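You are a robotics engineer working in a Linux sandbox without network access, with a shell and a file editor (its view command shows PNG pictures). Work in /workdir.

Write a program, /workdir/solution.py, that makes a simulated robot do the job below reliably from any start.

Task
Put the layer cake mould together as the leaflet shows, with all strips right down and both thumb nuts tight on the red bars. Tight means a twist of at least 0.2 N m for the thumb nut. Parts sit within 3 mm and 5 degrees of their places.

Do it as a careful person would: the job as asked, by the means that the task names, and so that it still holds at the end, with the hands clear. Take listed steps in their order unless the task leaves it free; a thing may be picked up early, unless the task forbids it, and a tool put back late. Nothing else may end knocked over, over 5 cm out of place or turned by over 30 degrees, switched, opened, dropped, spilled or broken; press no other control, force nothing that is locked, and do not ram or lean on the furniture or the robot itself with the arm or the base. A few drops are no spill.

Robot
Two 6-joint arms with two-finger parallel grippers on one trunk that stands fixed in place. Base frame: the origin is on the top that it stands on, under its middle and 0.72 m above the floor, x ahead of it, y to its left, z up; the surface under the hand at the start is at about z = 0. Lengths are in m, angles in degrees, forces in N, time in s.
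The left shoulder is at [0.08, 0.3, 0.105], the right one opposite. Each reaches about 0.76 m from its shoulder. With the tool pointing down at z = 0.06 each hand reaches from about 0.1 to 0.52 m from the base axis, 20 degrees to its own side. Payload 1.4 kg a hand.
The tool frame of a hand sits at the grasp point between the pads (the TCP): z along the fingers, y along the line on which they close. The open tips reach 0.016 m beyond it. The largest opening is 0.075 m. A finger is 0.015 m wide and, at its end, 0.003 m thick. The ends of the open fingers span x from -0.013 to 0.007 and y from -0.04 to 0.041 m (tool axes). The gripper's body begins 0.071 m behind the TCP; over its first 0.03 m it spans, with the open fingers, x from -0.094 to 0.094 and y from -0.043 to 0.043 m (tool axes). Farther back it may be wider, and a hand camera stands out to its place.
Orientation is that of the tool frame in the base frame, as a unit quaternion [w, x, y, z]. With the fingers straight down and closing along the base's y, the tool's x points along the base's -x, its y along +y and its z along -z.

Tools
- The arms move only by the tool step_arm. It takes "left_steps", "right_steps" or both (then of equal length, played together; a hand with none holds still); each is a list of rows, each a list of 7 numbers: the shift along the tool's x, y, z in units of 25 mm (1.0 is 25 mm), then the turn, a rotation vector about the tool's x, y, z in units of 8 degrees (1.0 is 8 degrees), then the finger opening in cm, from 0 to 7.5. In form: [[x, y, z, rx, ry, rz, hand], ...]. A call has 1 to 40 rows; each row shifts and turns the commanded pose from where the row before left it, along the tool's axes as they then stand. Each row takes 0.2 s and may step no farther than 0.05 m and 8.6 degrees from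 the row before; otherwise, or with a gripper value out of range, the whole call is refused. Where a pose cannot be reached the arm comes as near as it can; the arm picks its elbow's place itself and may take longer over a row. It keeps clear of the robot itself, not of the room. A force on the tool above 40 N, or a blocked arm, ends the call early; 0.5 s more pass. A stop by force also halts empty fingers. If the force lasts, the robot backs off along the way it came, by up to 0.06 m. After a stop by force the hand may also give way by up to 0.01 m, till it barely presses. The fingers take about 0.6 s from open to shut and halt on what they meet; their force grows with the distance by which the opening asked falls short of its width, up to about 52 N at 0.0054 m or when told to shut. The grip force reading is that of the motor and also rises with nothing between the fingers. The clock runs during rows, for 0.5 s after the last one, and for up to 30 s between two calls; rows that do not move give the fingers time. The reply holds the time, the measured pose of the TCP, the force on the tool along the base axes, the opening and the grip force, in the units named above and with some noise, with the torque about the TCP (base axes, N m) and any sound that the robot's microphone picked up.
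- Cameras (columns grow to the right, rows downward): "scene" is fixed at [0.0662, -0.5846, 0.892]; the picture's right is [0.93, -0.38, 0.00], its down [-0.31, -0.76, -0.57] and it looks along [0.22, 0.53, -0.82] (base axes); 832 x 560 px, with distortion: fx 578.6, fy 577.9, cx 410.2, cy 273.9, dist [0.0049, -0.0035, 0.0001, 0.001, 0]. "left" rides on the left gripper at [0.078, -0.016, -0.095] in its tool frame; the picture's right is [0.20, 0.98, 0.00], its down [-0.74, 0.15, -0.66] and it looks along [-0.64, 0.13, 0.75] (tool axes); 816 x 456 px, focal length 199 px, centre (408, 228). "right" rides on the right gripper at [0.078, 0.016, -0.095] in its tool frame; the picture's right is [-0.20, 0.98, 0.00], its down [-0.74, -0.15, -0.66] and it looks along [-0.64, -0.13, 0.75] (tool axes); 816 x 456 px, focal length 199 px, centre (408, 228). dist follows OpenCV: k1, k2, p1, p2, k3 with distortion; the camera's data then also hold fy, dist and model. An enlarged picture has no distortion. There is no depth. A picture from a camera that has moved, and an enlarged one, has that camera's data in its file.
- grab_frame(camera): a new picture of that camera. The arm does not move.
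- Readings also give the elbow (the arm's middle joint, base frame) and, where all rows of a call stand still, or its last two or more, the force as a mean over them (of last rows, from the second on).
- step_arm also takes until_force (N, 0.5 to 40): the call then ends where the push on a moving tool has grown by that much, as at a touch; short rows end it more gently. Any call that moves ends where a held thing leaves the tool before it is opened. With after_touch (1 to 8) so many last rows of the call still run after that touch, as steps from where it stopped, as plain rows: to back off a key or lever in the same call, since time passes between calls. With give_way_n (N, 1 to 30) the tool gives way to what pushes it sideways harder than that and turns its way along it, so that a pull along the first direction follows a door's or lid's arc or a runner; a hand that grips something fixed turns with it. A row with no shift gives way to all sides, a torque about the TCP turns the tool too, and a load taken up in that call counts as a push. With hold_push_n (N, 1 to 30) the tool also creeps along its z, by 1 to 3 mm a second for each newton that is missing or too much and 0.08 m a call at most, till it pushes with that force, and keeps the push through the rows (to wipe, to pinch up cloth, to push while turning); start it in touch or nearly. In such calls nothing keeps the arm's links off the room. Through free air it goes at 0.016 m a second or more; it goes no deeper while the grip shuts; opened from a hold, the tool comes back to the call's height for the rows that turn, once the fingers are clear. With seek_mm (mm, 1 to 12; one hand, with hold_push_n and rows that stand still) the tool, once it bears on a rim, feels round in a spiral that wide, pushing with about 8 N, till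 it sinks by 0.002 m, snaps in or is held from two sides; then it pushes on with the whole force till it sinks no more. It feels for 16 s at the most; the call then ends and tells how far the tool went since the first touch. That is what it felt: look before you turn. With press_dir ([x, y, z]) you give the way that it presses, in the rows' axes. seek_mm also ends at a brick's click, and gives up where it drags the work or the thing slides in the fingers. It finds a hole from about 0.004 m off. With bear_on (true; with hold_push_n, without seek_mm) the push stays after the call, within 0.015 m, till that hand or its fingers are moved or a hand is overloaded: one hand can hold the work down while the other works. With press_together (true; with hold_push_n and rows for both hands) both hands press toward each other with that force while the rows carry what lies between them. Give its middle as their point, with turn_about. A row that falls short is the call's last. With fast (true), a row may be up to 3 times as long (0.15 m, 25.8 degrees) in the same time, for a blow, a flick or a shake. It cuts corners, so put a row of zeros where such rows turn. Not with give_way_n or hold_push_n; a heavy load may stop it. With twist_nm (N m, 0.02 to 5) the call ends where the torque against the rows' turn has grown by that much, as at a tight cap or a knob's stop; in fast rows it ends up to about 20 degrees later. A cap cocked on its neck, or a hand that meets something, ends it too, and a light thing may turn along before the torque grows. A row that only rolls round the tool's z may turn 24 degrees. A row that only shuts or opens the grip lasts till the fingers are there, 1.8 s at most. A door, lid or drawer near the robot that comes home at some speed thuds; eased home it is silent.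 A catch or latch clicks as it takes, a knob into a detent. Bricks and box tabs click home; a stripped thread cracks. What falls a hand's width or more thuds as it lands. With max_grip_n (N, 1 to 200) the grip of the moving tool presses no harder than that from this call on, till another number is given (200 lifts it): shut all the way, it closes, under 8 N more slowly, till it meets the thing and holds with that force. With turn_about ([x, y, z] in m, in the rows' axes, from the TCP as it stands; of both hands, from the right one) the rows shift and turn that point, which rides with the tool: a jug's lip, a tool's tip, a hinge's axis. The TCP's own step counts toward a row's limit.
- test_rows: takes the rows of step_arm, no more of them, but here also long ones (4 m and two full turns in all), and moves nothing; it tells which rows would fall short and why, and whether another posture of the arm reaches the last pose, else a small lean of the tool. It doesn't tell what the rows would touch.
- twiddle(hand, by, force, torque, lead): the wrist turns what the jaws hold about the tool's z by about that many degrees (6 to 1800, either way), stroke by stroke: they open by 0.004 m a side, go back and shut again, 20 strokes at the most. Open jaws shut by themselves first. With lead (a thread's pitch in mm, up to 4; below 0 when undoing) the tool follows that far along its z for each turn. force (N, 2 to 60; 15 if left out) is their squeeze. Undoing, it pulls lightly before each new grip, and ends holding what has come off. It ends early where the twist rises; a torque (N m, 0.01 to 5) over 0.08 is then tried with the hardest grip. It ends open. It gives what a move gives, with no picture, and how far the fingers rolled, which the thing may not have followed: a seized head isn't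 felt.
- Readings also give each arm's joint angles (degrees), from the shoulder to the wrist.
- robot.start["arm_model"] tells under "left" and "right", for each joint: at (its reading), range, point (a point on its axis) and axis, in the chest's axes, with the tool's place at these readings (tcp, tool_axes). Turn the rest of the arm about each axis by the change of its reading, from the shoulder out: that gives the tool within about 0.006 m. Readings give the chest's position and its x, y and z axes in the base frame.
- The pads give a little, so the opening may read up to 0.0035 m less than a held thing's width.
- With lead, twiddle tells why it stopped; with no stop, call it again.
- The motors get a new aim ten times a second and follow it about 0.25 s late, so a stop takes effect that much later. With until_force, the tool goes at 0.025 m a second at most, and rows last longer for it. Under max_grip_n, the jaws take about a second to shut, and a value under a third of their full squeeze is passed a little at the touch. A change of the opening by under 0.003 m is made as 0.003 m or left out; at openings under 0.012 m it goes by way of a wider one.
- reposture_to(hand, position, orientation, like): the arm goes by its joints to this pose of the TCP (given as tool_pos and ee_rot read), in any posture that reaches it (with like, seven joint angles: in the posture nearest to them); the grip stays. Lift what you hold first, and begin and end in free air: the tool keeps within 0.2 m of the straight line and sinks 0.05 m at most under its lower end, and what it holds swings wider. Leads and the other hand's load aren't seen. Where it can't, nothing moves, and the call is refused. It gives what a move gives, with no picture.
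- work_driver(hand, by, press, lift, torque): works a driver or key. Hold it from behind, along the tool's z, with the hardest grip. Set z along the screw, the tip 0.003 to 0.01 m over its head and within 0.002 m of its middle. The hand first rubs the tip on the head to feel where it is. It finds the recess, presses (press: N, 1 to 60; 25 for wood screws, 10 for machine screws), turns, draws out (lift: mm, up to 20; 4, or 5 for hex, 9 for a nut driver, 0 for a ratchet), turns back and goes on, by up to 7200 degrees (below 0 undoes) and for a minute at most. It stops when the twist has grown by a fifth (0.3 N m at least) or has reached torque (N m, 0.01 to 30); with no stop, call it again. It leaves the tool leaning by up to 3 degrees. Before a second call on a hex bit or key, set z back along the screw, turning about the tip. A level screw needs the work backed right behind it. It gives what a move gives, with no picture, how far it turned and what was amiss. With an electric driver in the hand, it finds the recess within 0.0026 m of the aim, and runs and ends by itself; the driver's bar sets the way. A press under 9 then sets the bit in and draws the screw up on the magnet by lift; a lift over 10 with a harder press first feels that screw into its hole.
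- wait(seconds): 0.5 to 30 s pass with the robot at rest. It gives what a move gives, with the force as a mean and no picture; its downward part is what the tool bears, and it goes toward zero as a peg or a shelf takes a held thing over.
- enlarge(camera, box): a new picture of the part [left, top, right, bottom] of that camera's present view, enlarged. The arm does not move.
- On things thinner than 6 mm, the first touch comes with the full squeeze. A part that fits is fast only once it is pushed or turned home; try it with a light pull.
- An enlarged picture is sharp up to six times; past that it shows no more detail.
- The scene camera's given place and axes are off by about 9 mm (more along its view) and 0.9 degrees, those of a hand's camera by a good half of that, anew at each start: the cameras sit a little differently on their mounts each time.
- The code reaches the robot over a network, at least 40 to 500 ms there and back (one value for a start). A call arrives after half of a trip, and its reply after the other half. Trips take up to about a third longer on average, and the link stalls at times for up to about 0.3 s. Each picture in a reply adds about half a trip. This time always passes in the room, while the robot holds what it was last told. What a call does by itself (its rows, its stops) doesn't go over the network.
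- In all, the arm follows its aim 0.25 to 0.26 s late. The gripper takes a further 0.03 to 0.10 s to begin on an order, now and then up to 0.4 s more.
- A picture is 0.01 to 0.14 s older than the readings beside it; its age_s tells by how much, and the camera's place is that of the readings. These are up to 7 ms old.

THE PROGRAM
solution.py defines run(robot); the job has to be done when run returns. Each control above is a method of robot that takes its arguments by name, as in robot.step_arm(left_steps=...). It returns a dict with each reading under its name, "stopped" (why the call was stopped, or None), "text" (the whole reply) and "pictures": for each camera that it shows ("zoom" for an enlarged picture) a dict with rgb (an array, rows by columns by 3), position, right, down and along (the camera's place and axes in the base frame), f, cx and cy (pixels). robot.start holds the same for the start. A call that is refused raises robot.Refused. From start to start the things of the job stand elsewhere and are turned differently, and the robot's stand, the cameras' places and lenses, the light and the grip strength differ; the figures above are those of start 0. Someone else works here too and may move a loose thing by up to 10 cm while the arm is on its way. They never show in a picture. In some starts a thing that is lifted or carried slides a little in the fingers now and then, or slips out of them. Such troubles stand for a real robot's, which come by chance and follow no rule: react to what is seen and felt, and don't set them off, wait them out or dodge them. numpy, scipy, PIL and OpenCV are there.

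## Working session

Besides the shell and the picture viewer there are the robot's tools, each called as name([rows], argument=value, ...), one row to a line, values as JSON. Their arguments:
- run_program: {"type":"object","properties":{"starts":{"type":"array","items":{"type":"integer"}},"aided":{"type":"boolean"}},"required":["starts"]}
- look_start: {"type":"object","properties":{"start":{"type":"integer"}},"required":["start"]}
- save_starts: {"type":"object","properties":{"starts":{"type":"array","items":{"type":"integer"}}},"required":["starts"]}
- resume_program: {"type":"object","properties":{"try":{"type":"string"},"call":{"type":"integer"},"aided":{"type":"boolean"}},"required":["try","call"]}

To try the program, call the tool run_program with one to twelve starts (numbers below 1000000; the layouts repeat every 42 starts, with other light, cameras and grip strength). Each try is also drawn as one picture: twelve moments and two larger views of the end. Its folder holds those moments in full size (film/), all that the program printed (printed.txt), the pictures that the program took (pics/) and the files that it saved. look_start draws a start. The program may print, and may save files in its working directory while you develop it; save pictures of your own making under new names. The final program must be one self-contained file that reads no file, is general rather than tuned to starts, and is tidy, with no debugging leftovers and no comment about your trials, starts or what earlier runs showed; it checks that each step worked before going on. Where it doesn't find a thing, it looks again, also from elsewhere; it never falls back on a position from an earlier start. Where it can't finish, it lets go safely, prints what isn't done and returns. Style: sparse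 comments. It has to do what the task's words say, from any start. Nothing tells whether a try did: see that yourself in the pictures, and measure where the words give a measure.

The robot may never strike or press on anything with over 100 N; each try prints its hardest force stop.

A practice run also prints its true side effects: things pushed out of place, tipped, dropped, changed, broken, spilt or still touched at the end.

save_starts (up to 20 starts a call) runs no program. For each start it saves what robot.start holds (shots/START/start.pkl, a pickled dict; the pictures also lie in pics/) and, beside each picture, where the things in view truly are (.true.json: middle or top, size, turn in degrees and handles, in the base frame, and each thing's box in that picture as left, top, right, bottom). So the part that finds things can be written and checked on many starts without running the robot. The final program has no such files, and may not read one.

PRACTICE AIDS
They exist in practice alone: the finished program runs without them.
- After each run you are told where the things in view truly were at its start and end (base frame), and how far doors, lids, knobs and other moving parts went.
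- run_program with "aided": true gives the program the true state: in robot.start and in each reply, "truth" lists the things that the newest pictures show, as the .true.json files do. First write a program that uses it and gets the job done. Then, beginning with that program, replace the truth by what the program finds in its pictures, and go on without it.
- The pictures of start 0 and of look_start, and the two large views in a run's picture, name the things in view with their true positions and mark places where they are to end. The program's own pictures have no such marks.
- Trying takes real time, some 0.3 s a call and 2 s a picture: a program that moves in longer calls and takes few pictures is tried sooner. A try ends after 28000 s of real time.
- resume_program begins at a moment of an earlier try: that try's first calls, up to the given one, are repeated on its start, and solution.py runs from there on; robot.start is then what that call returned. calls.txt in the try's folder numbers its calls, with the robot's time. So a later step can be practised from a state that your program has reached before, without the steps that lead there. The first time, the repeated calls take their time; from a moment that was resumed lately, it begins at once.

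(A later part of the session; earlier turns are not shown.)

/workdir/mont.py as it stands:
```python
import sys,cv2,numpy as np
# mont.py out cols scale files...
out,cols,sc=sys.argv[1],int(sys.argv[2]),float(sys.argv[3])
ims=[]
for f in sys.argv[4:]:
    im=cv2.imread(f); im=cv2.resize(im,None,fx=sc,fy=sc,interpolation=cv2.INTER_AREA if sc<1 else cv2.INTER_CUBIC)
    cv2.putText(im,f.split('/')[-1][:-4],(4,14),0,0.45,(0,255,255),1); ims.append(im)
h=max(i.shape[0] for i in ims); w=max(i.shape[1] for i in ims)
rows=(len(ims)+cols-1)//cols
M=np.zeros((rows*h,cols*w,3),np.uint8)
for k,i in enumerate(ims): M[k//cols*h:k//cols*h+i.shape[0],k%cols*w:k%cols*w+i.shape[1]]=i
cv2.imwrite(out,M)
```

```bash
cd /workdir; cat > an1.py <<'E'
import pickle,numpy as np,sys
from scipy.spatial.transform import Rotation as Rot
np.set_printoptions(precision=2,suppress=True,linewidth=200)
log,st=pickle.load(open(sys.argv[1]+'/log.pkl','rb'))
h=sys.argv[2]
m=st['arm_model'][h]
idx=[0,1,3,4,5,6]
at=np.radians(m['at'])[idx];pt=np.array(m['point'])[idx]+[0,0,.105];ax=np.array(m['axis'])[idx];ax/=np.linalg.norm(ax,axis=1)[:,None]
T0=np.eye(4);T0[:3,:3]=Rot.from_matrix(np.array(m['tool_axes']).T).as_matrix();T0[:3,3]=np.array(m['tcp'])+[0,0,.105]
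def fk(q):
    T=np.eye(4);J=[]
    for i in range(6):
        J.append((T[:3,:3]@ax[i],T[:3,:3]@pt[i]+T[:3,3]))
        A=np.eye(4);A[:3,:3]=Rot.from_rotvec(ax[i]*(q[i]-at[i])).as_matrix();A[:3,3]=pt[i]-A[:3,:3]@pt[i];T=T@A
    T=T@T0
    return T,np.array([np.r_[np.cross(a,T[:3,3]-p),a] for a,p in J]).T
def ik(T,q):
    for _ in range(10):
        A,J=fk(q);e=np.r_[T[:3,3]-A[:3,3],Rot.from_matrix(T[:3,:3]@A[:3,:3].T).as_rotvec()];q=q+np.linalg.solve(J,e)
    return q
def pose(r):
    T=np.eye(4);T[:3,3]=r[h+'_tool_pos'];T[:3,:3]=Rot.from_quat(r[h+'_ee_rot'],scalar_first=True).as_matrix();return T
C=pose(st)
a,b=int(sys.argv[3]),int(sys.argv[4])
for k,(rows,r,t) in enumerate(log):
    for row in rows:
        D=np.eye(4);D[:3,3]=np.array(row[:3])*.025;D[:3,:3]=Rot.from_rotvec(np.radians(row[3:6])*8).as_matrix();C=C@D
    q=np.radians(r[h+'_joint angles'])[idx];qc=ik(C,q);M=pose(r)
    F,J=fk(q)
    tau=J.T@np.r_[r[h+'_ft_force'],r[h+'_wrist_torque']]
    if a<=k<b: print(k,'cmd',C[:3,3]*1e3,'err',(M[:3,3]-C[:3,3])*1e3,'dq',np.degrees(q-qc),'tau',tau,'%.2f'%t, '%.1f'%(np.linalg.norm(F[:3,3]-M[:3,3])*1e3))
E
python3 an1.py runs/005_start0 right 0 100 | awk 'NR<5||NR%2==0'
```

```text
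0 cmd [ 396.9 -295.8  124.7] err [0.  0.2 0. ] dq [ 0.04 -0.04  0.03  0.   -0.05 -0.07] tau [-0.02 -0.2  -0.    0.14 -0.    0.02] 0.39 0.2
1 cmd [ 396.9 -295.8  124.7] err [0.1 0.2 0. ] dq [ 0.04 -0.04  0.03  0.   -0.05 -0.07] tau [-0.11  0.15  0.03 -0.11  0.02 -0.  ] 0.40 0.3
2 cmd [ 396.9 -295.8  124.7] err [0.1 0.2 0. ] dq [ 0.04 -0.04  0.03  0.   -0.05 -0.07] tau [ 0.09 -0.11 -0.01  0.08 -0.04 -0.01] 0.53 0.3
3 cmd [ 394.9  -295.8   124.73] err [ 1.    0.2  -0.83] dq [ 0.03  0.46 -0.38  0.22 -0.05 -0.08] tau [ 0.05 -0.35 -1.45 -1.18 -0.05 -0.  ] 0.42 0.4
5 cmd [ 390.9  -295.79  124.8 ] err [ 0.3   0.19 -2.3 ] dq [ 0.03  0.75 -0.48  0.43 -0.05 -0.08] tau [-0.15 -0.59 -1.73 -1.25  0.11 -0.03] 0.71 0.3
7 cmd [ 386.9  -295.78  124.86] err [ 0.7   0.38 -1.86] dq [ 0.02  0.72 -0.55  0.33 -0.05 -0.09] tau [-0.03 -0.61 -1.58 -1.06 -0.05  0.01] 0.40 0.4
9 cmd [ 382.9  -295.77  124.92] err [ 1.1   0.27 -2.42] dq [ 0.02  0.99 -0.59  0.4  -0.05 -0.1 ] tau [-0.24  0.05 -0.88 -0.93  0.13 -0.03] 0.40 0.4
11 cmd [ 382.9  -295.77  124.92] err [-1.9   0.37 -2.22] dq [ 0.02  0.29  0.31  0.2  -0.05 -0.1 ] tau [-0.02  0.41  0.41  0.08  0.07 -0.05] 0.60 0.3
13 cmd [ 386.9  -295.78  124.86] err [-2.2   0.28  0.74] dq [ 0.02 -0.58  0.65 -0.17 -0.05 -0.09] tau [ 0.59  0.2   0.84  0.66 -0.27  0.05] 0.40 0.2
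15 cmd [ 390.9  -295.79  124.8 ] err [-1.8   0.19  0.6 ] dq [ 0.03 -0.65  0.82 -0.37 -0.05 -0.08] tau [ 0.1   0.58  1.58  1.12 -0.04  0.03] 0.39 0.3
17 cmd [ 394.9  -295.8   124.73] err [-1.1   0.2   1.47] dq [ 0.03 -0.64  0.62 -0.28 -0.05 -0.08] tau [-0.12  0.65  1.69  1.15  0.02 -0.01] 0.61 0.5
19 cmd [ 398.9  -295.8   124.67] err [-1.8   0.5   1.03] dq [ 0.04 -0.74  0.85 -0.42 -0.05 -0.07] tau [ 0.12  0.88  1.87  1.21 -0.05 -0.02] 0.39 0.4
21 cmd [ 402.9  -295.81  124.6 ] err [-1.5   0.11  1.2 ] dq [ 0.05 -0.65  0.73 -0.38 -0.05 -0.06] tau [ 0.36  0.6   1.75  1.26 -0.15  0.05] 0.41 0.5
23 cmd [ 406.9  -295.82  124.54] err [-1.8   0.62  1.06] dq [ 0.05 -0.78  0.84 -0.36 -0.05 -0.06] tau [-0.26  0.52  1.68  1.3   0.13 -0.06] 0.60 0.3
25 cmd [ 410.9  -295.83  124.48] err [-1.    0.43  1.42] dq [ 0.06 -0.63  0.6  -0.27 -0.05 -0.05] tau [ 0.24  0.65  1.96  1.53 -0.1   0.03] 0.40 0.3
27 cmd [ 410.9  -295.83  124.48] err [0.5  0.53 0.72] dq [ 0.06 -0.23  0.1  -0.17 -0.05 -0.05] tau [-0.11 -0.43 -0.54 -0.25  0.03 -0.01] 0.40 0.3
29 cmd [ 406.9  -295.82  124.54] err [ 0.7   0.32 -2.44] dq [ 0.05  0.72 -0.46  0.24 -0.05 -0.06] tau [ 0.08 -0.45 -1.57 -1.29  0.01  0.02] 0.62 0.3
31 cmd [ 402.9  -295.81  124.6 ] err [ 0.2   0.41 -2.9 ] dq [ 0.05  0.75 -0.27  0.32 -0.05 -0.06] tau [-0.2  -0.21 -1.53 -1.38  0.09 -0.02] 0.41 0.3
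33 cmd [ 398.9  -295.8   124.67] err [ 0.2   0.2  -3.07] dq [ 0.04  0.76 -0.35  0.28 -0.05 -0.07] tau [-0.07 -0.28 -1.51 -1.3   0.04  0.01] 0.44 0.4
35 cmd [ 396.9  -293.8   124.71] err [ 0.6  -0.6  -2.01] dq [-0.06  0.76 -0.46  0.4  -0.15 -0.27] tau [-0.21 -0.14 -1.18 -1.12  0.14 -0.08] 0.61 0.6
37 cmd [ 396.91 -289.8   124.74] err [-0.11 -1.4  -2.64] dq [-0.16  0.64 -0.22  0.19 -0.14 -0.37] tau [-0.3  -0.43 -1.53 -1.21  0.14 -0.1 ] 0.40 0.7
39 cmd [ 396.92 -285.8   124.76] err [-0.22 -2.1  -2.66] dq [-0.36  0.61 -0.18  0.27 -0.13 -0.47] tau [-0.04 -0.21 -0.75 -0.6   0.03 -0.07] 0.41 0.2
41 cmd [ 396.93 -281.8   124.78] err [-0.53 -1.3  -2.88] dq [-0.15  0.57 -0.11  0.25 -0.12 -0.36] tau [-0.04 -0.3  -0.88 -0.61  0.   -0.05] 0.61 0.6
43 cmd [ 396.93 -281.8   124.78] err [-0.33 -0.1  -2.58] dq [-0.05  0.57 -0.11  0.25 -0.12 -0.16] tau [-0.02  0.11 -0.03 -0.09 -0.01  0.01] 0.41 0.1
45 cmd [ 396.92 -285.8   124.76] err [-0.42  2.2  -2.56] dq [ 0.24  0.61 -0.18  0.27 -0.13  0.23] tau [-0.12 -0.   -0.57 -0.57  0.01  0.08] 0.40 0.2
47 cmd [ 396.91 -289.8   124.74] err [-0.21  1.7  -2.54] dq [ 0.24  0.64 -0.22  0.29 -0.14  0.23] tau [ 0.04 -0.03 -0.25 -0.25 -0.09  0.06] 0.66 0.3
49 cmd [ 396.9  -293.8   124.71] err [ 0.2   1.5  -2.71] dq [ 0.14  0.66 -0.26  0.2  -0.05  0.23] tau [-0.07  0.06  0.23  0.19  0.01  0.04] 0.40 0.4
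51 cmd [ 396.9  -297.8   124.69] err [ 0.2   1.8  -2.39] dq [ 0.24  0.67 -0.18  0.21 -0.05  0.23] tau [ 0.21 -0.47 -1.46 -1.07 -0.13  0.08] 0.39 0.5
53 cmd [ 396.89 -301.8   124.66] err [ 0.21  2.1  -2.76] dq [ 0.23  0.67 -0.18  0.21 -0.06  0.32] tau [ 0.56 -0.32 -1.23 -0.99 -0.3   0.09] 0.48 0.4
55 cmd [ 396.88 -305.8   124.64] err [ 0.12  1.4  -2.24] dq [ 0.13  0.56 -0.17  0.21 -0.07  0.22] tau [ 0.2  -0.1  -1.36 -1.27 -0.15  0.06] 0.41 0.3
57 cmd [ 396.87 -309.8   124.62] err [ 0.13  1.8  -2.32] dq [ 0.23  0.53 -0.15  0.2  -0.08  0.32] tau [ 0.22 -0.3  -0.81 -0.59 -0.13  0.07] 0.62 0.2
59 cmd [ 396.87 -309.8   124.62] err [ 0.03  0.6  -2.52] dq [ 0.03  0.53 -0.15  0.2  -0.08  0.02] tau [ 0.01 -0.09 -0.85 -0.77  0.03 -0.01] 0.40 0.3
61 cmd [ 396.88 -305.8   124.64] err [-0.08 -1.5  -2.34] dq [-0.27  0.56 -0.17  0.21 -0.07 -0.38] tau [-0.07 -0.7  -1.28 -0.74  0.04 -0.06] 0.41 0.2
63 cmd [ 396.89 -301.8   124.66] err [-0.09 -1.9  -2.26] dq [-0.27  0.57 -0.18  0.21 -0.06 -0.48] tau [-0.15 -0.08 -0.37 -0.3   0.03  0.  ] 0.60 0.2
65 cmd [ 396.9  -297.8   124.69] err [ 0.1  -2.1  -2.39] dq [-0.36  0.57 -0.18  0.21 -0.05 -0.47] tau [-0.01  0.13 -0.39 -0.53  0.05 -0.02] 0.42 0.3
67 cmd [ 396.87 -295.79  122.7 ] err [ 0.43 -1.81 -0.7 ] dq [-0.26  0.61 -0.59  0.48 -0.05 -0.48] tau [-0.04 -0.69 -2.42 -1.86  0.03 -0.01] 0.40 0.2
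69 cmd [ 396.8  -295.76  118.7 ] err [ 0.9  -1.24 -0.8 ] dq [-0.17  0.69 -0.62  0.43 -0.05 -0.38] tau [-0.11 -0.51 -1.4  -0.99  0.09 -0.09] 0.63 0.5
71 cmd [ 396.74 -295.74  114.7 ] err [ 0.56 -1.46 -1.1 ] dq [-0.17  0.66 -0.63  0.47 -0.05 -0.38] tau [-0.14 -0.54 -1.21 -0.75  0.09 -0.06] 0.41 0.3
73 cmd [ 396.68 -295.72  110.7 ] err [-0.18 -1.28 -2.3 ] dq [-0.18  0.71 -0.31  0.3  -0.05 -0.39] tau [ 0.09 -0.02 -1.23 -1.2  -0.05  0.  ] 0.44 0.4
75 cmd [ 396.68 -295.72  110.7 ] err [-0.68 -1.08 -3.7 ] dq [-0.18  0.61  0.09 -0.   -0.05 -0.39] tau [-0.13  0.08 -0.29 -0.37  0.08 -0.06] 0.42 0.4
77 cmd [ 396.74 -295.74  114.7 ] err [-0.84 -1.66 -5.2 ] dq [-0.27  0.56  0.57 -0.23 -0.05 -0.38] tau [ 0.17  1.13  1.81  0.88 -0.1   0.03] 0.43 0.4
79 cmd [ 396.8  -295.76  118.7 ] err [-0.7  -1.04 -5.9 ] dq [-0.17  0.49  0.78 -0.57 -0.05 -0.38] tau [-0.01  0.87  0.61 -0.12  0.05 -0.07] 0.41 0.2
81 cmd [ 396.87 -295.79  122.7 ] err [-0.47 -1.21 -4.7 ] dq [-0.16  0.41  0.51 -0.32 -0.05 -0.38] tau [-0.23  0.98  1.42  0.62  0.13 -0.02] 0.42 0.4
83 cmd [ 396.93 -295.81  126.7 ] err [-0.73 -1.09 -4.5 ] dq [-0.16  0.31  0.66 -0.37 -0.05 -0.37] tau [ 0.14  0.5   0.79  0.38 -0.01 -0.02] 0.41 0.2
85 cmd [ 397.   -295.84  130.7 ] err [-0.4  -1.06 -3.5 ] dq [-0.16  0.3   0.54 -0.34 -0.05 -0.37] tau [-0.08  0.81  1.89  1.23  0.09 -0.06] 0.42 0.4
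87 cmd [ 397.06 -295.86  134.7 ] err [-0.16 -0.94 -2.1 ] dq [-0.15  0.16  0.36 -0.22 -0.05 -0.36] tau [-0.02  0.73  1.49  0.9   0.07 -0.04] 0.41 0.3
89 cmd [ 397.12 -295.88  138.7 ] err [-1.22 -0.72 -2.8 ] dq [-0.15  0.    0.8  -0.41 -0.05 -0.36] tau [-0.14  0.71  1.19  0.62  0.07 -0.04] 0.41 0.5
91 cmd [ 397.12 -295.88  138.7 ] err [-0.62 -0.62 -0.1 ] dq [-0.15  0.    0.2  -0.01 -0.05 -0.26] tau [ 0.12 -0.03 -0.24 -0.23 -0.03 -0.01] 0.62 0.7
93 cmd [ 397.06 -295.86  134.7 ] err [-0.26 -0.54  1.1 ] dq [-0.05  0.06 -0.34  0.38 -0.05 -0.26] tau [-0.16 -0.36 -0.85 -0.57  0.04 -0.04] 0.41 0.2
95 cmd [ 397.   -295.84  130.7 ] err [-0.3  -0.66  0.1 ] dq [-0.06  0.2  -0.26  0.36 -0.05 -0.27] tau [-0.44 -0.52 -1.29 -0.9   0.26 -0.11] 0.42 0.3
97 cmd [ 396.93 -295.81  126.7 ] err [-0.43 -0.69 -1.1 ] dq [-0.06  0.31 -0.14  0.23 -0.05 -0.27] tau [-0.13  0.54  0.93  0.53  0.06 -0.02] 0.45 0.3
99 cmd [ 396.9 -295.8  124.7] err [-0.2 -0.9 -1.1] dq [-0.18  0.36 -0.16  0.3  -0.25 -0.39] tau [ 0.05  0.1  -0.25 -0.3  -0.05 -0.05] 0.41 0.4
```

```bash
cd /workdir; python3 an1.py runs/005_start0 right 100 231 | awk 'NR>95||NR%3==0' | cut -c1-150; echo;  python3 an1.py runs/005_start8 left 0 100 | awk 'NR%4==0' | cut -c1-150
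```

```text
102 cmd [ 396.9 -295.8  124.7] err [-0.3  0.3 -0.9] dq [-0.33  0.33 -0.13  0.26 -0.74 -0.34] tau [ 0.1  -0.09 -0.43 -0.39 -0.14 -0.03] 0.41 0.5
105 cmd [ 396.9 -295.8  124.7] err [-0.3 -0.2 -0.8] dq [-0.38  0.27 -0.09  0.2  -0.82 -0.69] tau [-0.43 -0.21 -0.44 -0.31  0.14 -0.07] 0.42 0.4
108 cmd [ 396.9 -295.8  124.7] err [ 0.  -0.4 -0.7] dq [ 0.04  0.29 -0.11  0.12  0.17  0.03] tau [ 0.11 -0.11 -0.74 -0.64  0.02 -0.01] 0.41 0.4
111 cmd [ 396.9 -295.8  124.7] err [-0.1  0.1 -0.9] dq [ 0.19  0.24 -0.14  0.17  0.46  0.38] tau [ 0.06 -0.53 -1.11 -0.67  0.08 -0.  ] 0.41 0.2
114 cmd [ 396.9 -295.8  124.7] err [-0.2  0.1 -1. ] dq [ 0.14  0.26 -0.17  0.2   0.45  0.33] tau [-0.03 -0.13 -0.74 -0.62  0.05  0.06] 0.41 0.5
117 cmd [ 396.9 -295.8  124.7] err [-0.3 -0.3 -1. ] dq [ 0.09  0.27 -0.1   0.22  0.44  0.18] tau [ 0.25 -0.34 -0.82 -0.53 -0.1   0.08] 0.44 0.4
120 cmd [ 396.9 -295.8  124.7] err [ 0.1  0.5 -0.7] dq [ 0.34  0.25 -0.12  0.22  0.63  0.63] tau [ 0.24 -0.1  -0.3  -0.2  -0.09  0.1 ] 0.41 0.6
123 cmd [ 396.9 -295.8  124.7] err [ 0.1  0.  -0.5] dq [ 0.05  0.24 -0.13  0.11  0.13  0.14] tau [ 0.61 -0.35 -0.88 -0.61 -0.3   0.11] 0.62 0.3
126 cmd [ 396.9 -295.8  124.7] err [ 0.1  0.3 -0.7] dq [-0.2   0.27 -0.1   0.12 -0.56 -0.31] tau [-0.07  0.24  0.1  -0.11 -0.02 -0.09] 0.41 0.3
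129 cmd [ 396.9 -295.8  124.7] err [ 0.2  0.  -0.7] dq [-0.25  0.27 -0.08  0.11 -0.65 -0.36] tau [-0.13  0.13 -0.44 -0.54  0.03 -0.03] 0.42 0.5
132 cmd [ 396.9 -295.8  124.7] err [-1.4 -0.2  0.4] dq [-0.26 -0.67  0.94 -0.57 -0.64 -0.46] tau [ 0.02  0.67  1.54  0.99 -0.04 -0.  ] 0.41 0.5
135 cmd [ 396.9 -295.8  124.7] err [-1.3 -0.3  1.5] dq [-0.15 -0.63  0.52 -0.19 -0.43 -0.35] tau [ 0.21  1.16  2.96  2.1  -0.13  0.02] 0.47 0.4
138 cmd [ 396.9 -295.8  124.7] err [-1.3  0.   1.2] dq [-0.15 -0.81  0.84 -0.43 -0.41 -0.33] tau [ 0.17  1.04  2.79  1.99 -0.08  0.02] 0.41 0.3
141 cmd [ 396.9 -295.8  124.7] err [ 0.7  0.1 -0.3] dq [-0.15  0.77 -0.98  0.71 -0.33 -0.35] tau [-0.12 -0.3  -1.26 -1.03  0.   -0.02] 0.49 0.4
144 cmd [ 396.9 -295.8  124.7] err [-0.3  0.3 -2.4] dq [-0.06  0.73 -0.26  0.43 -0.14 -0.26] tau [-0.1  -0.71 -2.52 -1.98  0.01 -0.05] 0.46 0.6
147 cmd [ 396.9 -295.8  124.7] err [-0.4  0.4 -2.1] dq [-0.06  0.88 -0.62  0.74 -0.15 -0.18] tau [ 0.02 -0.5  -2.01 -1.58 -0.1  -0.05] 0.41 0.5
150 cmd [ 396.9 -295.8  124.7] err [ 0.5 -0.5 -2.2] dq [-0.17  1.01 -0.75  0.64 -0.27 -0.19] tau [-0.17 -0.25 -1.5  -1.24  0.08 -0.01] 0.44 0.2
153 cmd [ 396.9 -295.8  124.7] err [ 0.   0.  -2.3] dq [-0.08  0.83 -0.57  0.54 -0.29 -0.21] tau [ 0.23 -0.09 -0.79 -0.67 -0.1   0.02] 0.71 0.4
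156 cmd [ 396.9 -295.8  124.7] err [-0.2 -0.2 -1.5] dq [-0.07 -0.08  0.57 -0.49 -0.18 -0.2 ] tau [-0.03  0.55  0.62  0.18  0.01 -0.  ] 0.48 0.5
159 cmd [ 396.9 -295.8  124.7] err [-1.4  0.1  0.5] dq [-0.07 -0.5   0.59 -0.29 -0.16 -0.09] tau [-0.07  0.93  2.46  1.71  0.04 -0.02] 0.40 0.2
162 cmd [ 396.9 -295.8  124.7] err [-1.4  0.   0.4] dq [-0.06 -1.04  1.23 -0.9  -0.15 -0.07] tau [-0.19  0.58  1.76  1.27  0.12 -0.05] 0.41 0.2
165 cmd [ 396.9 -295.8  124.7] err [-0.6  0.1  1.1] dq [ 0.01 -0.33  0.12  0.01 -0.05 -0.3 ] tau [ 0.47  0.19  0.42  0.28 -0.25  0.03] 0.41 0.3
168 cmd [ 396.9 -295.8  124.7] err [-0.5  0.3  1. ] dq [ 0.08 -0.32  0.1   0.01 -0.16 -0.53] tau [ 0.11  0.07  0.33  0.31 -0.08  0.01] 0.41 0.5
171 cmd [ 396.9 -295.8  124.7] err [-0.5  0.7  1. ] dq [ 0.04 -0.31  0.19 -0.08 -0.16 -0.07] tau [ 0.19 -0.27 -1.06 -0.81 -0.14  0.07] 0.42 0.1
174 cmd [ 396.9 -295.8  124.7] err [-0.6  0.5  1. ] dq [-0.03 -0.33  0.21 -0.09 -0.15  0.26] tau [-0.17 -0.29 -0.27 -0.03  0.08 -0.02] 0.41 0.1
177 cmd [ 396.9 -295.8  124.7] err [-0.7  0.3  0.7] dq [-0.01 -0.33  0.23  0.01 -0.15  0.38] tau [ 0.15 -0.27 -0.38 -0.17 -0.1   0.08] 0.40 0.6
180 cmd [ 396.9 -295.8  124.7] err [-0.7 -0.5  0.7] dq [-0.18 -0.34  0.23 -0.1  -0.15  0.51] tau [-0.18 -0.1  -0.13 -0.03  0.05 -0.01] 0.41 0.4
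183 cmd [ 396.9 -295.8  124.7] err [-0.7 -0.6  0.6] dq [-0.15 -0.33  0.23 -0.09 -0.15  0.44] tau [-0.23  0.01  0.21  0.22  0.11 -0.03] 0.40 0.6
186 cmd [ 396.9 -295.8  124.7] err [-0.6 -0.5  0.7] dq [-0.22 -0.32  0.21 -0.09 -0.14  0.47] tau [-0.24 -0.03 -0.01  0.04  0.08  0.05] 0.45 0.3
189 cmd [ 396.9 -295.8  124.7] err [-0.7 -0.4  0.6] dq [-0.05 -0.33  0.23 -0.09 -0.15 -0.46] tau [-0.06  0.25  0.23  0.03  0.03 -0.02] 0.64 0.4
192 cmd [ 396.9 -295.8  124.7] err [-0.7  0.   0.6] dq [-0.08 -0.24  0.23 -0.1  -0.15 -0.29] tau [ 0.12  0.19  0.41  0.23 -0.03 -0.04] 0.41 0.4
195 cmd [ 359.4  -295.73  125.3 ] err [ 1.2   0.13 -1.2 ] dq [ 0.08  0.57 -0.38  0.21 -0.15 -0.44] tau [-0.04 -0.66 -2.31 -1.57  0.02 -0.07] 0.62 0.5
196 cmd [ 359.4  -295.73  125.3 ] err [-0.    0.13 -1.5 ] dq [ 0.08  0.47 -0.08  0.21 -0.15 -0.34] tau [ 0.14 -0.42 -1.36 -0.9  -0.01 -0.06] 0.39 0.7
197 cmd [ 359.4  -295.73  125.3 ] err [-0.1   0.13 -1.5 ] dq [ 0.08  0.47 -0.08  0.21 -0.15 -0.34] tau [ 0.13 -0.31 -1.37 -0.99 -0.1  -0.01] 0.74 0.6
198 cmd [ 396.9 -295.8  124.7] err [-1.6 -0.3  1.1] dq [ 0.04 -0.84  0.83 -0.5  -0.15 -0.37] tau [-0.05  0.73  2.11  1.53  0.08 -0.07] 0.62 0.7
199 cmd [ 396.9 -295.8  124.7] err [-1.3  0.   1.1] dq [ 0.04 -0.84  0.83 -0.6  -0.15 -0.27] tau [-0.04  0.6   1.78  1.26 -0.   -0.04] 0.67 0.5
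200 cmd [ 396.9 -295.8  124.7] err [-1.2  0.   1.1] dq [ 0.04 -0.84  0.83 -0.6  -0.15 -0.27] tau [ 0.12  0.9   1.94  1.21 -0.01 -0.02] 0.58 0.5
201 cmd [ 434.4  -295.87  124.1 ] err [-1.6   0.27  1.8 ] dq [ 0.09 -0.96  1.1  -0.54 -0.15 -0.22] tau [ 0.39  1.13  2.98  2.47 -0.17  0.04] 0.62 0.6
202 cmd [ 434.4  -295.87  124.1 ] err [-0.6   0.67  1.8 ] dq [ 0.09 -0.76  0.8  -0.54 -0.15 -0.22] tau [ 0.09  0.55  1.85  1.66 -0.04  0.03] 0.44 0.4
203 cmd [ 434.4  -295.87  124.1 ] err [-0.5   0.67  1.8 ] dq [ 0.09 -0.76  0.7  -0.54 -0.15 -0.22] tau [ 0.02  0.96  1.97  1.48  0.02 -0.02] 0.58 0.2
204 cmd [ 396.9 -295.8  124.7] err [ 1.2  0.7 -2.2] dq [ 0.14  0.76 -0.47  0.2  -0.15 -0.27] tau [ 0.14 -0.76 -2.14 -1.53 -0.06 -0.02] 0.62 0.4
205 cmd [ 396.9 -295.8  124.7] err [ 0.3  0.4 -2.6] dq [ 0.04  0.66 -0.17  0.1  -0.15 -0.27] tau [-0.14 -0.42 -1.42 -1.06  0.08 -0.07] 0.47 0.4
206 cmd [ 396.9 -295.8  124.7] err [ 0.3  0.4 -2.6] dq [ 0.04  0.56 -0.17  0.1  -0.15 -0.27] tau [-0.14 -0.57 -1.56 -1.13  0.04 -0.  ] 0.57 0.2
207 cmd [ 396.98 -258.3   124.92] err [-2.08 -1.5  -2.62] dq [-0.24  0.12  0.68 -0.06 -0.16 -0.45] tau [ 0.06  0.65  0.57  0.03  0.   -0.08] 0.58 0.5
208 cmd [ 396.98 -258.3   124.92] err [-1.98 -1.4  -2.62] dq [-0.24  0.12  0.68 -0.06 -0.16 -0.45] tau [-0.03  0.74  1.14  0.57  0.09 -0.08] 0.70 0.5
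209 cmd [ 396.98 -258.3   124.92] err [-1.88 -1.4  -2.62] dq [-0.24  0.12  0.58 -0.06 -0.16 -0.45] tau [-0.11  0.57  0.75  0.33  0.04 -0.06] 0.57 0.2
210 cmd [ 396.9 -295.8  124.7] err [ 0.1  1.2 -2.3] dq [ 0.14  0.56 -0.07  0.1  -0.15  0.13] tau [ 0.1  -0.3  -1.01 -0.75 -0.12  0.11] 0.58 0.5
211 cmd [ 396.9 -295.8  124.7] err [ 0.1  1.  -2.3] dq [ 0.14  0.46 -0.07  0.1  -0.15  0.13] tau [-0.1  -0.22 -1.13 -0.96  0.05  0.04] 0.42 0.4
212 cmd [ 396.9 -295.8  124.7] err [ 0.   1.  -2.3] dq [ 0.14  0.46 -0.07  0.1  -0.15  0.13] tau [ 0.3  -0.2  -1.21 -1.05 -0.21  0.09] 0.60 0.3
213 cmd [ 396.82 -333.3   124.48] err [-1.12  2.6  -2.28] dq [ 0.33  0.1   0.41 -0.04 -0.14  0.31] tau [-0.   -0.07 -0.3  -0.23 -0.01  0.04] 0.59 0.3
214 cmd [ 396.82 -333.3   124.48] err [-1.12  2.5  -2.18] dq [ 0.33  0.1   0.41 -0.04 -0.14  0.31] tau [ 0.17  0.27  0.07 -0.14 -0.13  0.08] 0.40 0.2
215 cmd [ 396.82 -333.3   124.48] err [-1.12  2.4  -2.18] dq [ 0.33  0.1   0.41 -0.04 -0.14  0.31] tau [-0.25  0.01  0.02  0.02  0.07  0.02] 0.54 0.3
216 cmd [ 396.9 -295.8  124.7] err [ 0.1 -1.6 -2.5] dq [-0.26  0.46 -0.07  0.   -0.15 -0.37] tau [-0.02 -0.32 -0.82 -0.52  0.03 -0.07] 0.57 0.4
217 cmd [ 396.9 -295.8  124.7] err [ 0.1 -1.4 -2.5] dq [-0.26  0.46  0.03  0.   -0.15 -0.37] tau [-0.27 -0.3  -1.33 -1.1   0.16 -0.09] 0.61 0.2
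218 cmd [ 396.9 -295.8  124.7] err [ 0.  -1.3 -2.5] dq [-0.26  0.46  0.03  0.   -0.15 -0.37] tau [-0.12 -0.3  -1.28 -1.02  0.05 -0.05] 0.55 0.2
219 cmd [ 396.3  -295.57   87.21] err [-0.2  -0.63 -1.81] dq [-0.1   0.38 -0.1   0.12 -0.15 -0.31] tau [-0.08 -0.91 -1.79 -1.02  0.08 -0.09] 0.60 0.3
220 cmd [ 396.3  -295.57   87.21] err [-0.3  -0.73 -1.81] dq [-0.1   0.38 -0.1   0.12 -0.15 -0.31] tau [-0.38 -0.39 -1.35 -1.02  0.21 -0.09] 0.40 0.4
221 cmd [ 396.3  -295.57   87.21] err [-0.4  -0.63 -1.81] dq [-0.1   0.38 -0.1   0.12 -0.15 -0.31] tau [-0.04 -0.34 -1.43 -1.11  0.05 -0.06] 0.57 0.4
222 cmd [ 396.9 -295.8  124.7] err [-0.9 -0.8 -5.4] dq [-0.16  0.26  0.93 -0.6  -0.15 -0.27] tau [-0.4   1.01  1.5   0.62  0.2  -0.08] 0.58 0.2
223 cmd [ 396.9 -295.8  124.7] err [-0.7 -0.8 -5.3] dq [-0.16  0.26  0.93 -0.6  -0.15 -0.27] tau [ 0.02  0.74  1.03  0.42  0.01 -0.05] 0.41 0.3
224 cmd [ 396.9 -295.8  124.7] err [-0.6 -0.7 -5.2] dq [-0.16  0.26  0.93 -0.6  -0.15 -0.27] tau [ 0.36  0.64  0.63  0.09 -0.16  0.02] 0.55 0.4
225 cmd [ 397.5  -296.03  162.19] err [ -1.5   -0.37 -14.09] dq [-0.03 -1.45  5.45 -4.1  -0.15 -0.24] tau [-0.23  0.6   1.02  0.55  0.12 -0.07] 0.61 0
226 cmd [ 397.5  -296.03  162.19] err [ -1.5   -0.37 -14.09] dq [-0.03 -1.45  5.35 -4.1  -0.15 -0.24] tau [-0.11  0.61  1.08  0.58  0.08 -0.07] 0.42 0
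227 cmd [ 397.5  -296.03  162.19] err [ -1.4   -0.27 -13.99] dq [-0.03 -1.45  5.35 -4.1  -0.15 -0.24] tau [-0.36  0.45  1.27  0.93  0.18 -0.07] 0.81 0
228 cmd [ 396.9 -295.8  124.7] err [ -0.5  -0.2 -14.4] dq [-0.06  0.16  3.13 -2.8  -0.15 -0.27] tau [-0.05 -0.6  -1.96 -1.42  0.01 -0.01] 0.60 0.1
229 cmd [ 396.9 -295.8  124.7] err [ -0.6  -0.2 -14.5] dq [-0.06  0.16  3.13 -2.8  -0.15 -0.27] tau [ 0.02 -0.57 -1.59 -1.09 -0.03 -0.04] 0.40 0.1
230 cmd [ 396.9 -295.8  124.7] err [ -0.6  -0.1 -14.5] dq [-0.06  0.16  3.13 -2.8  -0.15 -0.27] tau [-0.07 -0.51 -1.53 -1.09  0.08 -0.03] 0.55 0.1

3 cmd [395.6  295.   107.81] err [ 1.3  -0.3  -0.41] dq [ 0.04  0.46 -0.52  0.22 -0.04  0.05] tau [-0.13 -0.91 -1.87 -1.13  0.06 -0.05] 0.52 0.1
7 cmd [387.6  295.02 107.86] err [ 0.4  -0.62 -2.06] dq [ 0.13  0.66 -0.39  0.3  -0.04  0.04] tau [-0.05 -0.88 -2.56 -1.74 -0.02  0.04] 0.47 0.3
11 cmd [383.6  295.03 107.88] err [-1.8  -0.43 -2.88] dq [ 0.12  0.39  0.21  0.16 -0.04  0.04] tau [ 0.22  0.35  0.71  0.42 -0.13  0.05] 0.47 0.5
15 cmd [391.6  295.01 107.84] err [-1.5  -0.51  0.56] dq [ 0.03 -0.68  0.83 -0.38 -0.04  0.05] tau [-0.11  0.99  2.68  1.79  0.05 -0.03] 0.47 0.5
19 cmd [399.6  295.   107.79] err [-0.9  -0.3   0.91] dq [ 0.04 -0.6   0.55 -0.4  -0.04 -0.04] tau [-0.18  0.47  1.79  1.39  0.1  -0.02] 0.78 0.3
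23 cmd [407.6  294.98 107.74] err [-1.3  -0.58  1.16] dq [ 0.05 -0.66  0.61 -0.39 -0.04 -0.03] tau [-0.01  0.41  1.14  0.82 -0.   -0.05] 0.74 0.5
27 cmd [411.6  294.97 107.72] err [ 1.2  -0.37  0.88] dq [ 0.06 -0.15 -0.11 -0.18 -0.04 -0.03] tau [-0.02  0.19  0.84  0.67 -0.03  0.04] 0.50 0.3
31 cmd [403.6  294.99 107.76] err [ 0.3  -0.19 -2.36] dq [ 0.05  0.73 -0.53  0.37 -0.04 -0.04] tau [-0.16 -0.73 -1.58 -0.99  0.04 -0.02] 0.48 0.6
35 cmd [397.6  297.   107.78] err [ 0.3  -1.2  -2.78] dq [ 0.24  0.79 -0.34  0.32 -0.04  0.25] tau [ 0.3  -0.71 -1.39 -0.79 -0.25  0.1 ] 0.49 0.6
39 cmd [397.62 305.   107.72] err [ 0.08 -2.1  -2.62] dq [ 0.34  0.57 -0.23  0.21  0.05  0.35] tau [ 0.37 -0.4  -2.08 -1.73 -0.21  0.11] 0.48 0.5
43 cmd [397.63 309.   107.69] err [ 0.37 -0.9  -2.69] dq [ 0.14  0.54 -0.11  0.11  0.05  0.05] tau [-0.03 -0.25 -1.27 -1.05 -0.01 -0.01] 0.48 0.4
47 cmd [397.61 301.   107.75] err [ 0.09  1.8  -2.55] dq [-0.26  0.58 -0.15  0.12  0.05 -0.35] tau [-0.53 -0.25 -1.19 -1.    0.29 -0.1 ] 0.74 0.2
51 cmd [397.6  293.   107.82] err [ 0.    2.3  -2.52] dq [-0.36  0.58 -0.13  0.11 -0.04 -0.44] tau [-0.53  0.15 -0.24 -0.37  0.28 -0.09] 0.48 0.2
55 cmd [397.58 285.   107.88] err [ 0.02  1.9  -2.58] dq [-0.26  0.54 -0.15  0.09 -0.03 -0.34] tau [-0.36  0.38 -0.11 -0.44  0.19 -0.04] 0.48 0.4
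59 cmd [397.57 281.   107.91] err [-0.27 -0.1  -2.21] dq [-0.05  0.5  -0.09  0.07 -0.03 -0.04] tau [-0.08 -0.33 -0.78 -0.54  0.03 -0.04] 0.55 0.6
63 cmd [397.59 289.   107.85] err [ 0.11 -2.1  -2.45] dq [ 0.34  0.56 -0.1   0.1  -0.03  0.36] tau [ 0.03 -0.17 -0.81 -0.64 -0.02  0.04] 0.53 0.4
67 cmd [397.59 294.98 105.8 ] err [ 0.61 -1.98 -0.8 ] dq [ 0.34  0.49 -0.5   0.37 -0.04  0.25] tau [ 0.56 -0.88 -2.5  -1.77 -0.36  0.15] 0.54 0.4
71 cmd [397.54 294.92  97.8 ] err [ 0.56 -1.82 -1.4 ] dq [ 0.23  0.58 -0.4   0.28 -0.04  0.24] tau [ 0.11 -0.63 -1.62 -1.08 -0.11  0.09] 0.73 0.2
75 cmd [397.52 294.89  93.8 ] err [ 0.28 -1.39 -2.1 ] dq [ 0.22  0.55 -0.27  0.18 -0.04  0.24] tau [ 0.33 -0.22 -0.74 -0.53 -0.2   0.11] 0.52 0.3
79 cmd [397.56 294.95 101.8 ] err [-0.76 -1.55 -4.9 ] dq [ 0.23  0.49  0.49 -0.32 -0.04  0.25] tau [ 0.13  0.72  0.63  0.05 -0.04  0.03] 0.56 0.2
83 cmd [397.61 295.02 109.8 ] err [-0.21 -1.12 -3.6 ] dq [ 0.14  0.37  0.33 -0.34 -0.04  0.16] tau [ 0.07  0.03 -1.1  -1.11 -0.09  0.06] 0.50 0.3
87 cmd [397.66 295.08 117.8 ] err [-0.96 -0.98 -4.5 ] dq [ 0.15  0.19  0.77 -0.5  -0.04  0.17] tau [ 0.28  0.69  0.92  0.34 -0.15  0.08] 0.49 0.3
91 cmd [397.68 295.11 121.8 ] err [-0.08 -1.01 -0.8 ] dq [ 0.16  0.13  0.07 -0.04 -0.04  0.17] tau [ 0.28 -0.03 -0.54 -0.52 -0.24  0.13] 0.71 0.3
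95 cmd [397.64 295.05 113.8 ] err [ 0.26 -1.05  0.6 ] dq [ 0.15  0.34 -0.61  0.43 -0.04  0.16] tau [ 0.19 -0.13 -0.5  -0.37 -0.12  0.07] 0.50 0.4
99 cmd [397.6 295.  107.8] err [ 0.2 -1.  -1. ] dq [ 0.26  0.39 -0.25  0.22  0.36  0.37] tau [ 0.08 -0.61 -1.32 -0.82 -0.02  0.05] 0.53 0.3
```

```bash
cd /workdir; python3 -c "
import pickle,json,numpy as np,collections
S=collections.defaultdict(set)
for i in range(44):
    s=pickle.load(open(f'shots/{i}/start.pkl','rb'))
    for c in ('scene','left','right'):
        for x in json.load(open(f'shots/{i}/pics/000_{c}.true.json'))['things']:
            S[x['name']].add((tuple(x['size']),tuple(x['foot_top_z'])))
    p=s['pictures']
    print(i,'L',np.round(s['left_tool_pos'],2),'R',np.round(s['right_tool_pos'],2),'sc',np.round(p['scene']['position'],2),int(p['scene']['f']),p['scene'].get('dist',[0])[0],p['scene']['rgb'].shape[:2],[(p[c]['f'],p[c]['cx'],p[c]['rgb'].shape[1],'dist' in p[c]) for c in ('left',)], s['chest position'][2])
for k,v in S.items(): print(k,v)
"
```

```text
0 L [0.4  0.3  0.12] R [ 0.4  -0.3   0.12] sc [ 0.07 -0.58  0.89] 578 0.0049 (560, 832) [(198.8, 408.0, 816, False)] 0.105
1 L [0.4  0.3  0.12] R [ 0.16 -0.54  0.12] sc [-0.28  0.92  1.33] 760 0.0049 (560, 832) [(198.8, 408.0, 816, False)] 0.1049
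2 L [0.4  0.3  0.12] R [ 0.4  -0.3   0.12] sc [-0.28 -0.8   0.89] 760 0.0049 (560, 832) [(198.8, 408.0, 816, False)] 0.1051
3 L [0.4  0.3  0.12] R [ 0.4  -0.3   0.12] sc [-0.45 -0.69  0.95] 760 0.0049 (560, 832) [(198.8, 408.0, 816, False)] 0.1051
4 L [0.4  0.3  0.12] R [ 0.4  -0.3   0.12] sc [0.16 0.57 0.83] 541 0.0049 (560, 832) [(198.8, 408.0, 816, False)] 0.1051
5 L [0.4  0.3  0.12] R [ 0.4  -0.3   0.12] sc [-0.21  0.49  0.86] 675 0.0049 (560, 832) [(198.8, 408.0, 816, False)] 0.1049
6 L [0.4  0.3  0.12] R [ 0.39 -0.3   0.13] sc [-0.21 -0.72  1.12] 760 0.0049 (560, 832) [(198.8, 408.0, 816, False)] 0.1049
7 L [0.4  0.3  0.12] R [ 0.4  -0.3   0.12] sc [-0.04  0.34  0.94] 673 0.0049 (560, 832) [(198.8, 408.0, 816, False)] 0.105
8 L [0.4  0.3  0.11] R [ 0.39 -0.3   0.13] sc [-0.12  0.32  0.88] 595 0.0049 (560, 832) [(198.8, 408.0, 816, False)] 0.1049
9 L [0.4  0.3  0.11] R [ 0.4  -0.3   0.12] sc [0.13 0.05 1.07] 560 0.0049 (560, 832) [(198.8, 408.0, 816, False)] 0.1051
10 L [0.19 0.53 0.12] R [ 0.4  -0.3   0.12] sc [-0.26 -0.74  0.92] 760 0.0049 (560, 832) [(198.8, 408.0, 816, False)] 0.1049
11 L [0.19 0.53 0.12] R [ 0.4  -0.3   0.12] sc [-0.35 -0.39  0.62] 760 0.0049 (560, 832) [(198.8, 408.0, 816, False)] 0.105
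12 L [0.39 0.3  0.12] R [ 0.4  -0.3   0.12] sc [-0.01 -0.11  1.02] 562 0.0049 (560, 832) [(198.8, 408.0, 816, False)] 0.1049
13 L [0.4  0.3  0.12] R [ 0.4  -0.3   0.12] sc [-0.09 -0.46  0.85] 603 0.0049 (560, 832) [(198.8, 408.0, 816, False)] 0.105
14 L [0.4  0.3  0.12] R [ 0.39 -0.3   0.13] sc [-0.22  0.42  0.72] 602 0.0049 (560, 832) [(198.8, 408.0, 816, False)] 0.105
15 L [0.4  0.3  0.12] R [ 0.4  -0.3   0.12] sc [-0.33 -0.63  1.04] 760 0.0049 (560, 832) [(198.8, 408.0, 816, False)] 0.1049
16 L [0.4  0.3  0.12] R [ 0.4  -0.3   0.12] sc [-0.22 -0.33  0.79] 733 0.0049 (560, 832) [(198.8, 408.0, 816, False)] 0.1051
17 L [0.4  0.3  0.12] R [ 0.4  -0.3   0.12] sc [-0.38 -0.62  1.09] 760 0.0049 (560, 832) [(198.8, 408.0, 816, False)] 0.1049
18 L [0.4  0.29 0.11] R [ 0.4  -0.3   0.13] sc [-0.23  0.49  0.73] 739 0.0049 (560, 832) [(198.8, 408.0, 816, False)] 0.1051
19 L [0.4  0.3  0.12] R [ 0.39 -0.3   0.13] sc [-0.37  0.69  0.85] 760 0.0049 (560, 832) [(198.8, 408.0, 816, False)] 0.1049
20 L [0.4  0.3  0.11] R [ 0.4  -0.3   0.12] sc [-0.16 -0.4   0.87] 659 0.0049 (560, 832) [(198.8, 408.0, 816, False)] 0.1052
21 L [0.4  0.3  0.12] R [ 0.4  -0.3   0.12] sc [-0.31 -0.61  1.11] 760 0.0049 (560, 832) [(198.8, 408.0, 816, False)] 0.105
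22 L [0.4  0.3  0.12] R [ 0.4  -0.3   0.13] sc [0.15 0.15 1.03] 613 0.0049 (560, 832) [(198.8, 408.0, 816, False)] 0.1052
23 L [0.2  0.52 0.12] R [ 0.4  -0.3   0.12] sc [-0.18 -0.34  0.82] 658 0.0049 (560, 832) [(198.8, 408.0, 816, False)] 0.105
24 L [0.4  0.3  0.12] R [ 0.4  -0.3   0.12] sc [0.19 0.58 0.76] 648 0.0049 (560, 832) [(198.8, 408.0, 816, False)] 0.1051
25 L [0.4  0.3  0.11] R [ 0.4  -0.3   0.13] sc [ 0.08 -0.55  0.78] 639 0.0049 (560, 832) [(198.8, 408.0, 816, False)] 0.1049
26 L [0.39 0.3  0.12] R [ 0.4  -0.3   0.12] sc [-0.36  0.69  1.2 ] 760 0.0049 (560, 832) [(198.8, 408.0, 816, False)] 0.105
27 L [0.4  0.3  0.12] R [ 0.4  -0.3   0.12] sc [-0.42 -0.64  1.58] 760 0.0049 (560, 832) [(198.8, 408.0, 816, False)] 0.1049
28 L [0.4  0.3  0.12] R [ 0.4  -0.3   0.12] sc [0.05 0.02 1.09] 601 0.0049 (560, 832) [(198.8, 408.0, 816, False)] 0.1049
29 L [0.4  0.3  0.12] R [ 0.4  -0.3   0.12] sc [-0.17  0.45  0.76] 676 0.0049 (560, 832) [(198.8, 408.0, 816, False)] 0.1049
30 L [0.4  0.3  0.12] R [ 0.4  -0.3   0.12] sc [0.17 0.06 1.07] 553 0.0049 (560, 832) [(198.8, 408.0, 816, False)] 0.105
31 L [0.4  0.3  0.12] R [ 0.4  -0.3   0.12] sc [-0.12 -0.78  1.12] 760 0.0049 (560, 832) [(198.8, 408.0, 816, False)] 0.105
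32 L [0.4  0.3  0.11] R [ 0.4  -0.3   0.12] sc [-0.38 -0.46  0.63] 760 0.0049 (560, 832) [(198.8, 408.0, 816, False)] 0.105
33 L [0.4  0.3  0.12] R [ 0.4  -0.3   0.12] sc [-0.12  0.45  0.72] 718 0.0049 (560, 832) [(198.8, 408.0, 816, False)] 0.105
34 L [0.4  0.29 0.12] R [ 0.4  -0.3   0.12] sc [-0.5  -0.68  1.47] 760 0.0049 (560, 832) [(198.8, 408.0, 816, False)] 0.1051
35 L [0.4  0.3  0.12] R [ 0.4  -0.3   0.12] sc [-0.02 -0.79  1.21] 760 0.0049 (560, 832) [(198.8, 408.0, 816, False)] 0.105
36 L [0.4  0.3  0.12] R [ 0.4  -0.3   0.12] sc [-0.33 -0.19  0.68] 702 0.0049 (560, 832) [(198.8, 408.0, 816, False)] 0.1048
37 L [0.4  0.3  0.12] R [ 0.4  -0.3   0.12] sc [-0.02 -0.59  0.76] 713 0.0049 (560, 832) [(198.8, 408.0, 816, False)] 0.105
38 L [0.4  0.3  0.12] R [ 0.4  -0.3   0.12] sc [ 0.08 -0.77  1.08] 760 0.0049 (560, 832) [(198.8, 408.0, 816, False)] 0.105
39 L [0.4  0.3  0.12] R [ 0.4  -0.3   0.12] sc [-0.09 -0.83  1.53] 760 0.0049 (560, 832) [(198.8, 408.0, 816, False)] 0.1049
40 L [0.4  0.3  0.12] R [ 0.4  -0.3   0.12] sc [-0.2   0.37  0.78] 705 0.0049 (560, 832) [(198.8, 408.0, 816, False)] 0.1049
41 L [0.4  0.3  0.12] R [ 0.4  -0.3   0.12] sc [-0.11 -0.48  0.81] 753 0.0049 (560, 832) [(198.8, 408.0, 816, False)] 0.1051
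42 L [0.4  0.3  0.12] R [ 0.4  -0.3   0.12] sc [-0.25 -0.66  1.17] 760 0.0049 (560, 832) [(198.8, 408.0, 816, False)] 0.105
43 L [0.4  0.3  0.12] R [ 0.16 -0.54  0.12] sc [-0.14  0.4   0.77] 716 0.0049 (560, 832) [(198.8, 408.0, 816, False)] 0.105
mould base plate {((0.23, 0.18, 0.077), (0.0, 0.077))}
long mould strip {((0.204, 0.005, 0.044), (0.009, 0.053))}
cross mould strip {((0.166, 0.005, 0.04), (0.009, 0.049))}
clamp bar {((0.16, 0.022, 0.016), (0.0, 0.016))}
thumb nut {((0.03, 0.03, 0.016), (0.0, 0.016))}
long strip holder {((0.226, 0.154, 0.021), (0.0, 0.021))}
cross strip holder {((0.188, 0.114, 0.021), (0.0, 0.021))}
leaflet {((0.42, 0.193, 0.265), (0.0, 0.265))}
sieve {((0.347, 0.17, 0.093), (0.0, 0.093))}
```

```bash
cd /workdir; python3 mont.py tmp/a.png 3 0.66 shots/{36,26,40,41,27,39,32,23,12}/pics/000_scene.png; python3 -c "
import json
for i in (36,40,41,42,43,1,10,11,23,26):
    t={}
    for c in ('scene','left','right'):
      for x in json.load(open(f'shots/{i}/pics/000_{c}.true.json'))['things']: t[(x['name'],tuple(x['centre']))]=x
    print(i,' | '.join(f\"{x['name'].split()[0][:2]+x['name'].split()[-1][:2]} {x['centre'][0]:.2f},{x['centre'][1]:.2f},{x['yaw']:.0f}\" for x in t.values() if 'mould strip' not in x['name']))
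"
```

```text
36 mopl 0.40,0.12,-38 | clba 0.23,-0.17,-131 | clba 0.32,-0.20,47 | thnu 0.62,0.20,-14 | thnu 0.63,0.37,-165 | sisi 0.34,-0.40,-145 | loho 0.45,0.42,-146 | lele 0.65,-0.08,-139 | crho 0.18,0.01,-140
40 mopl 0.27,-0.16,-112 | clba 0.40,-0.43,92 | clba 0.47,-0.32,79 | thnu 0.44,-0.02,84 | thnu 0.44,0.03,0 | crho 0.26,-0.43,-64 | loho 0.24,0.12,-74 | lele 0.65,-0.13,-90 | sisi 0.67,-0.59,-100
41 mopl 0.26,0.05,176 | clba 0.41,-0.29,-82 | clba 0.48,0.01,-114 | thnu 0.47,0.18,120 | thnu 0.54,0.31,109 | loho 0.27,0.34,-89 | crho 0.26,-0.21,-121 | sisi 0.67,-0.39,-100 | lele 0.68,0.14,-93
42 mopl 0.26,-0.05,-108 | clba 0.43,-0.34,66 | clba 0.51,-0.27,88 | thnu 0.44,0.03,172 | thnu 0.42,0.21,-94 | loho 0.26,0.27,-118 | crho 0.23,-0.34,-60 | lele 0.61,0.05,-83 | sisi 0.67,-0.49,-100
43 mopl 0.31,-0.13,-8 | clba 0.40,-0.34,-102 | clba 0.49,-0.41,-85 | thnu 0.51,-0.08,79 | thnu 0.60,0.13,49 | crho 0.23,-0.40,-113 | loho 0.35,0.13,-96
1 mopl 0.31,-0.13,-8 | clba 0.40,-0.34,-102 | clba 0.49,-0.41,-85 | thnu 0.51,-0.08,79 | thnu 0.60,0.13,49 | crho 0.23,-0.40,-113 | loho 0.35,0.13,-96
10 mopl 0.32,0.17,-79 | clba 0.38,-0.08,96 | clba 0.47,-0.12,-100 | thnu 0.49,0.24,76 | thnu 0.53,0.33,-67 | loho 0.27,0.46,-93 | sisi 0.67,-0.29,-100 | crho 0.15,-0.10,-108
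11 mopl 0.29,0.14,12 | clba 0.38,-0.08,-115 | clba 0.49,-0.01,-78 | thnu 0.48,0.30,55 | thnu 0.45,0.40,142 | loho 0.25,0.45,-60 | sisi 0.67,-0.29,-100 | crho 0.17,-0.10,-119
23 mopl 0.31,0.16,144 | clba 0.35,-0.15,-71 | clba 0.49,-0.13,-65 | thnu 0.51,0.39,-47 | thnu 0.44,0.42,33 | loho 0.29,0.47,-90 | crho 0.20,-0.13,-113 | sisi 0.67,-0.29,-100
26 mopl 0.37,0.24,85 | clba 0.51,0.01,-81 | clba 0.34,0.03,-59 | thnu 0.43,0.44,54 | thnu 0.46,0.53,-87 | lele 0.67,0.28,-85 | loho 0.23,0.53,-56 | sisi 0.67,-0.19,-100 | crho 0.15,0.06,-93
```

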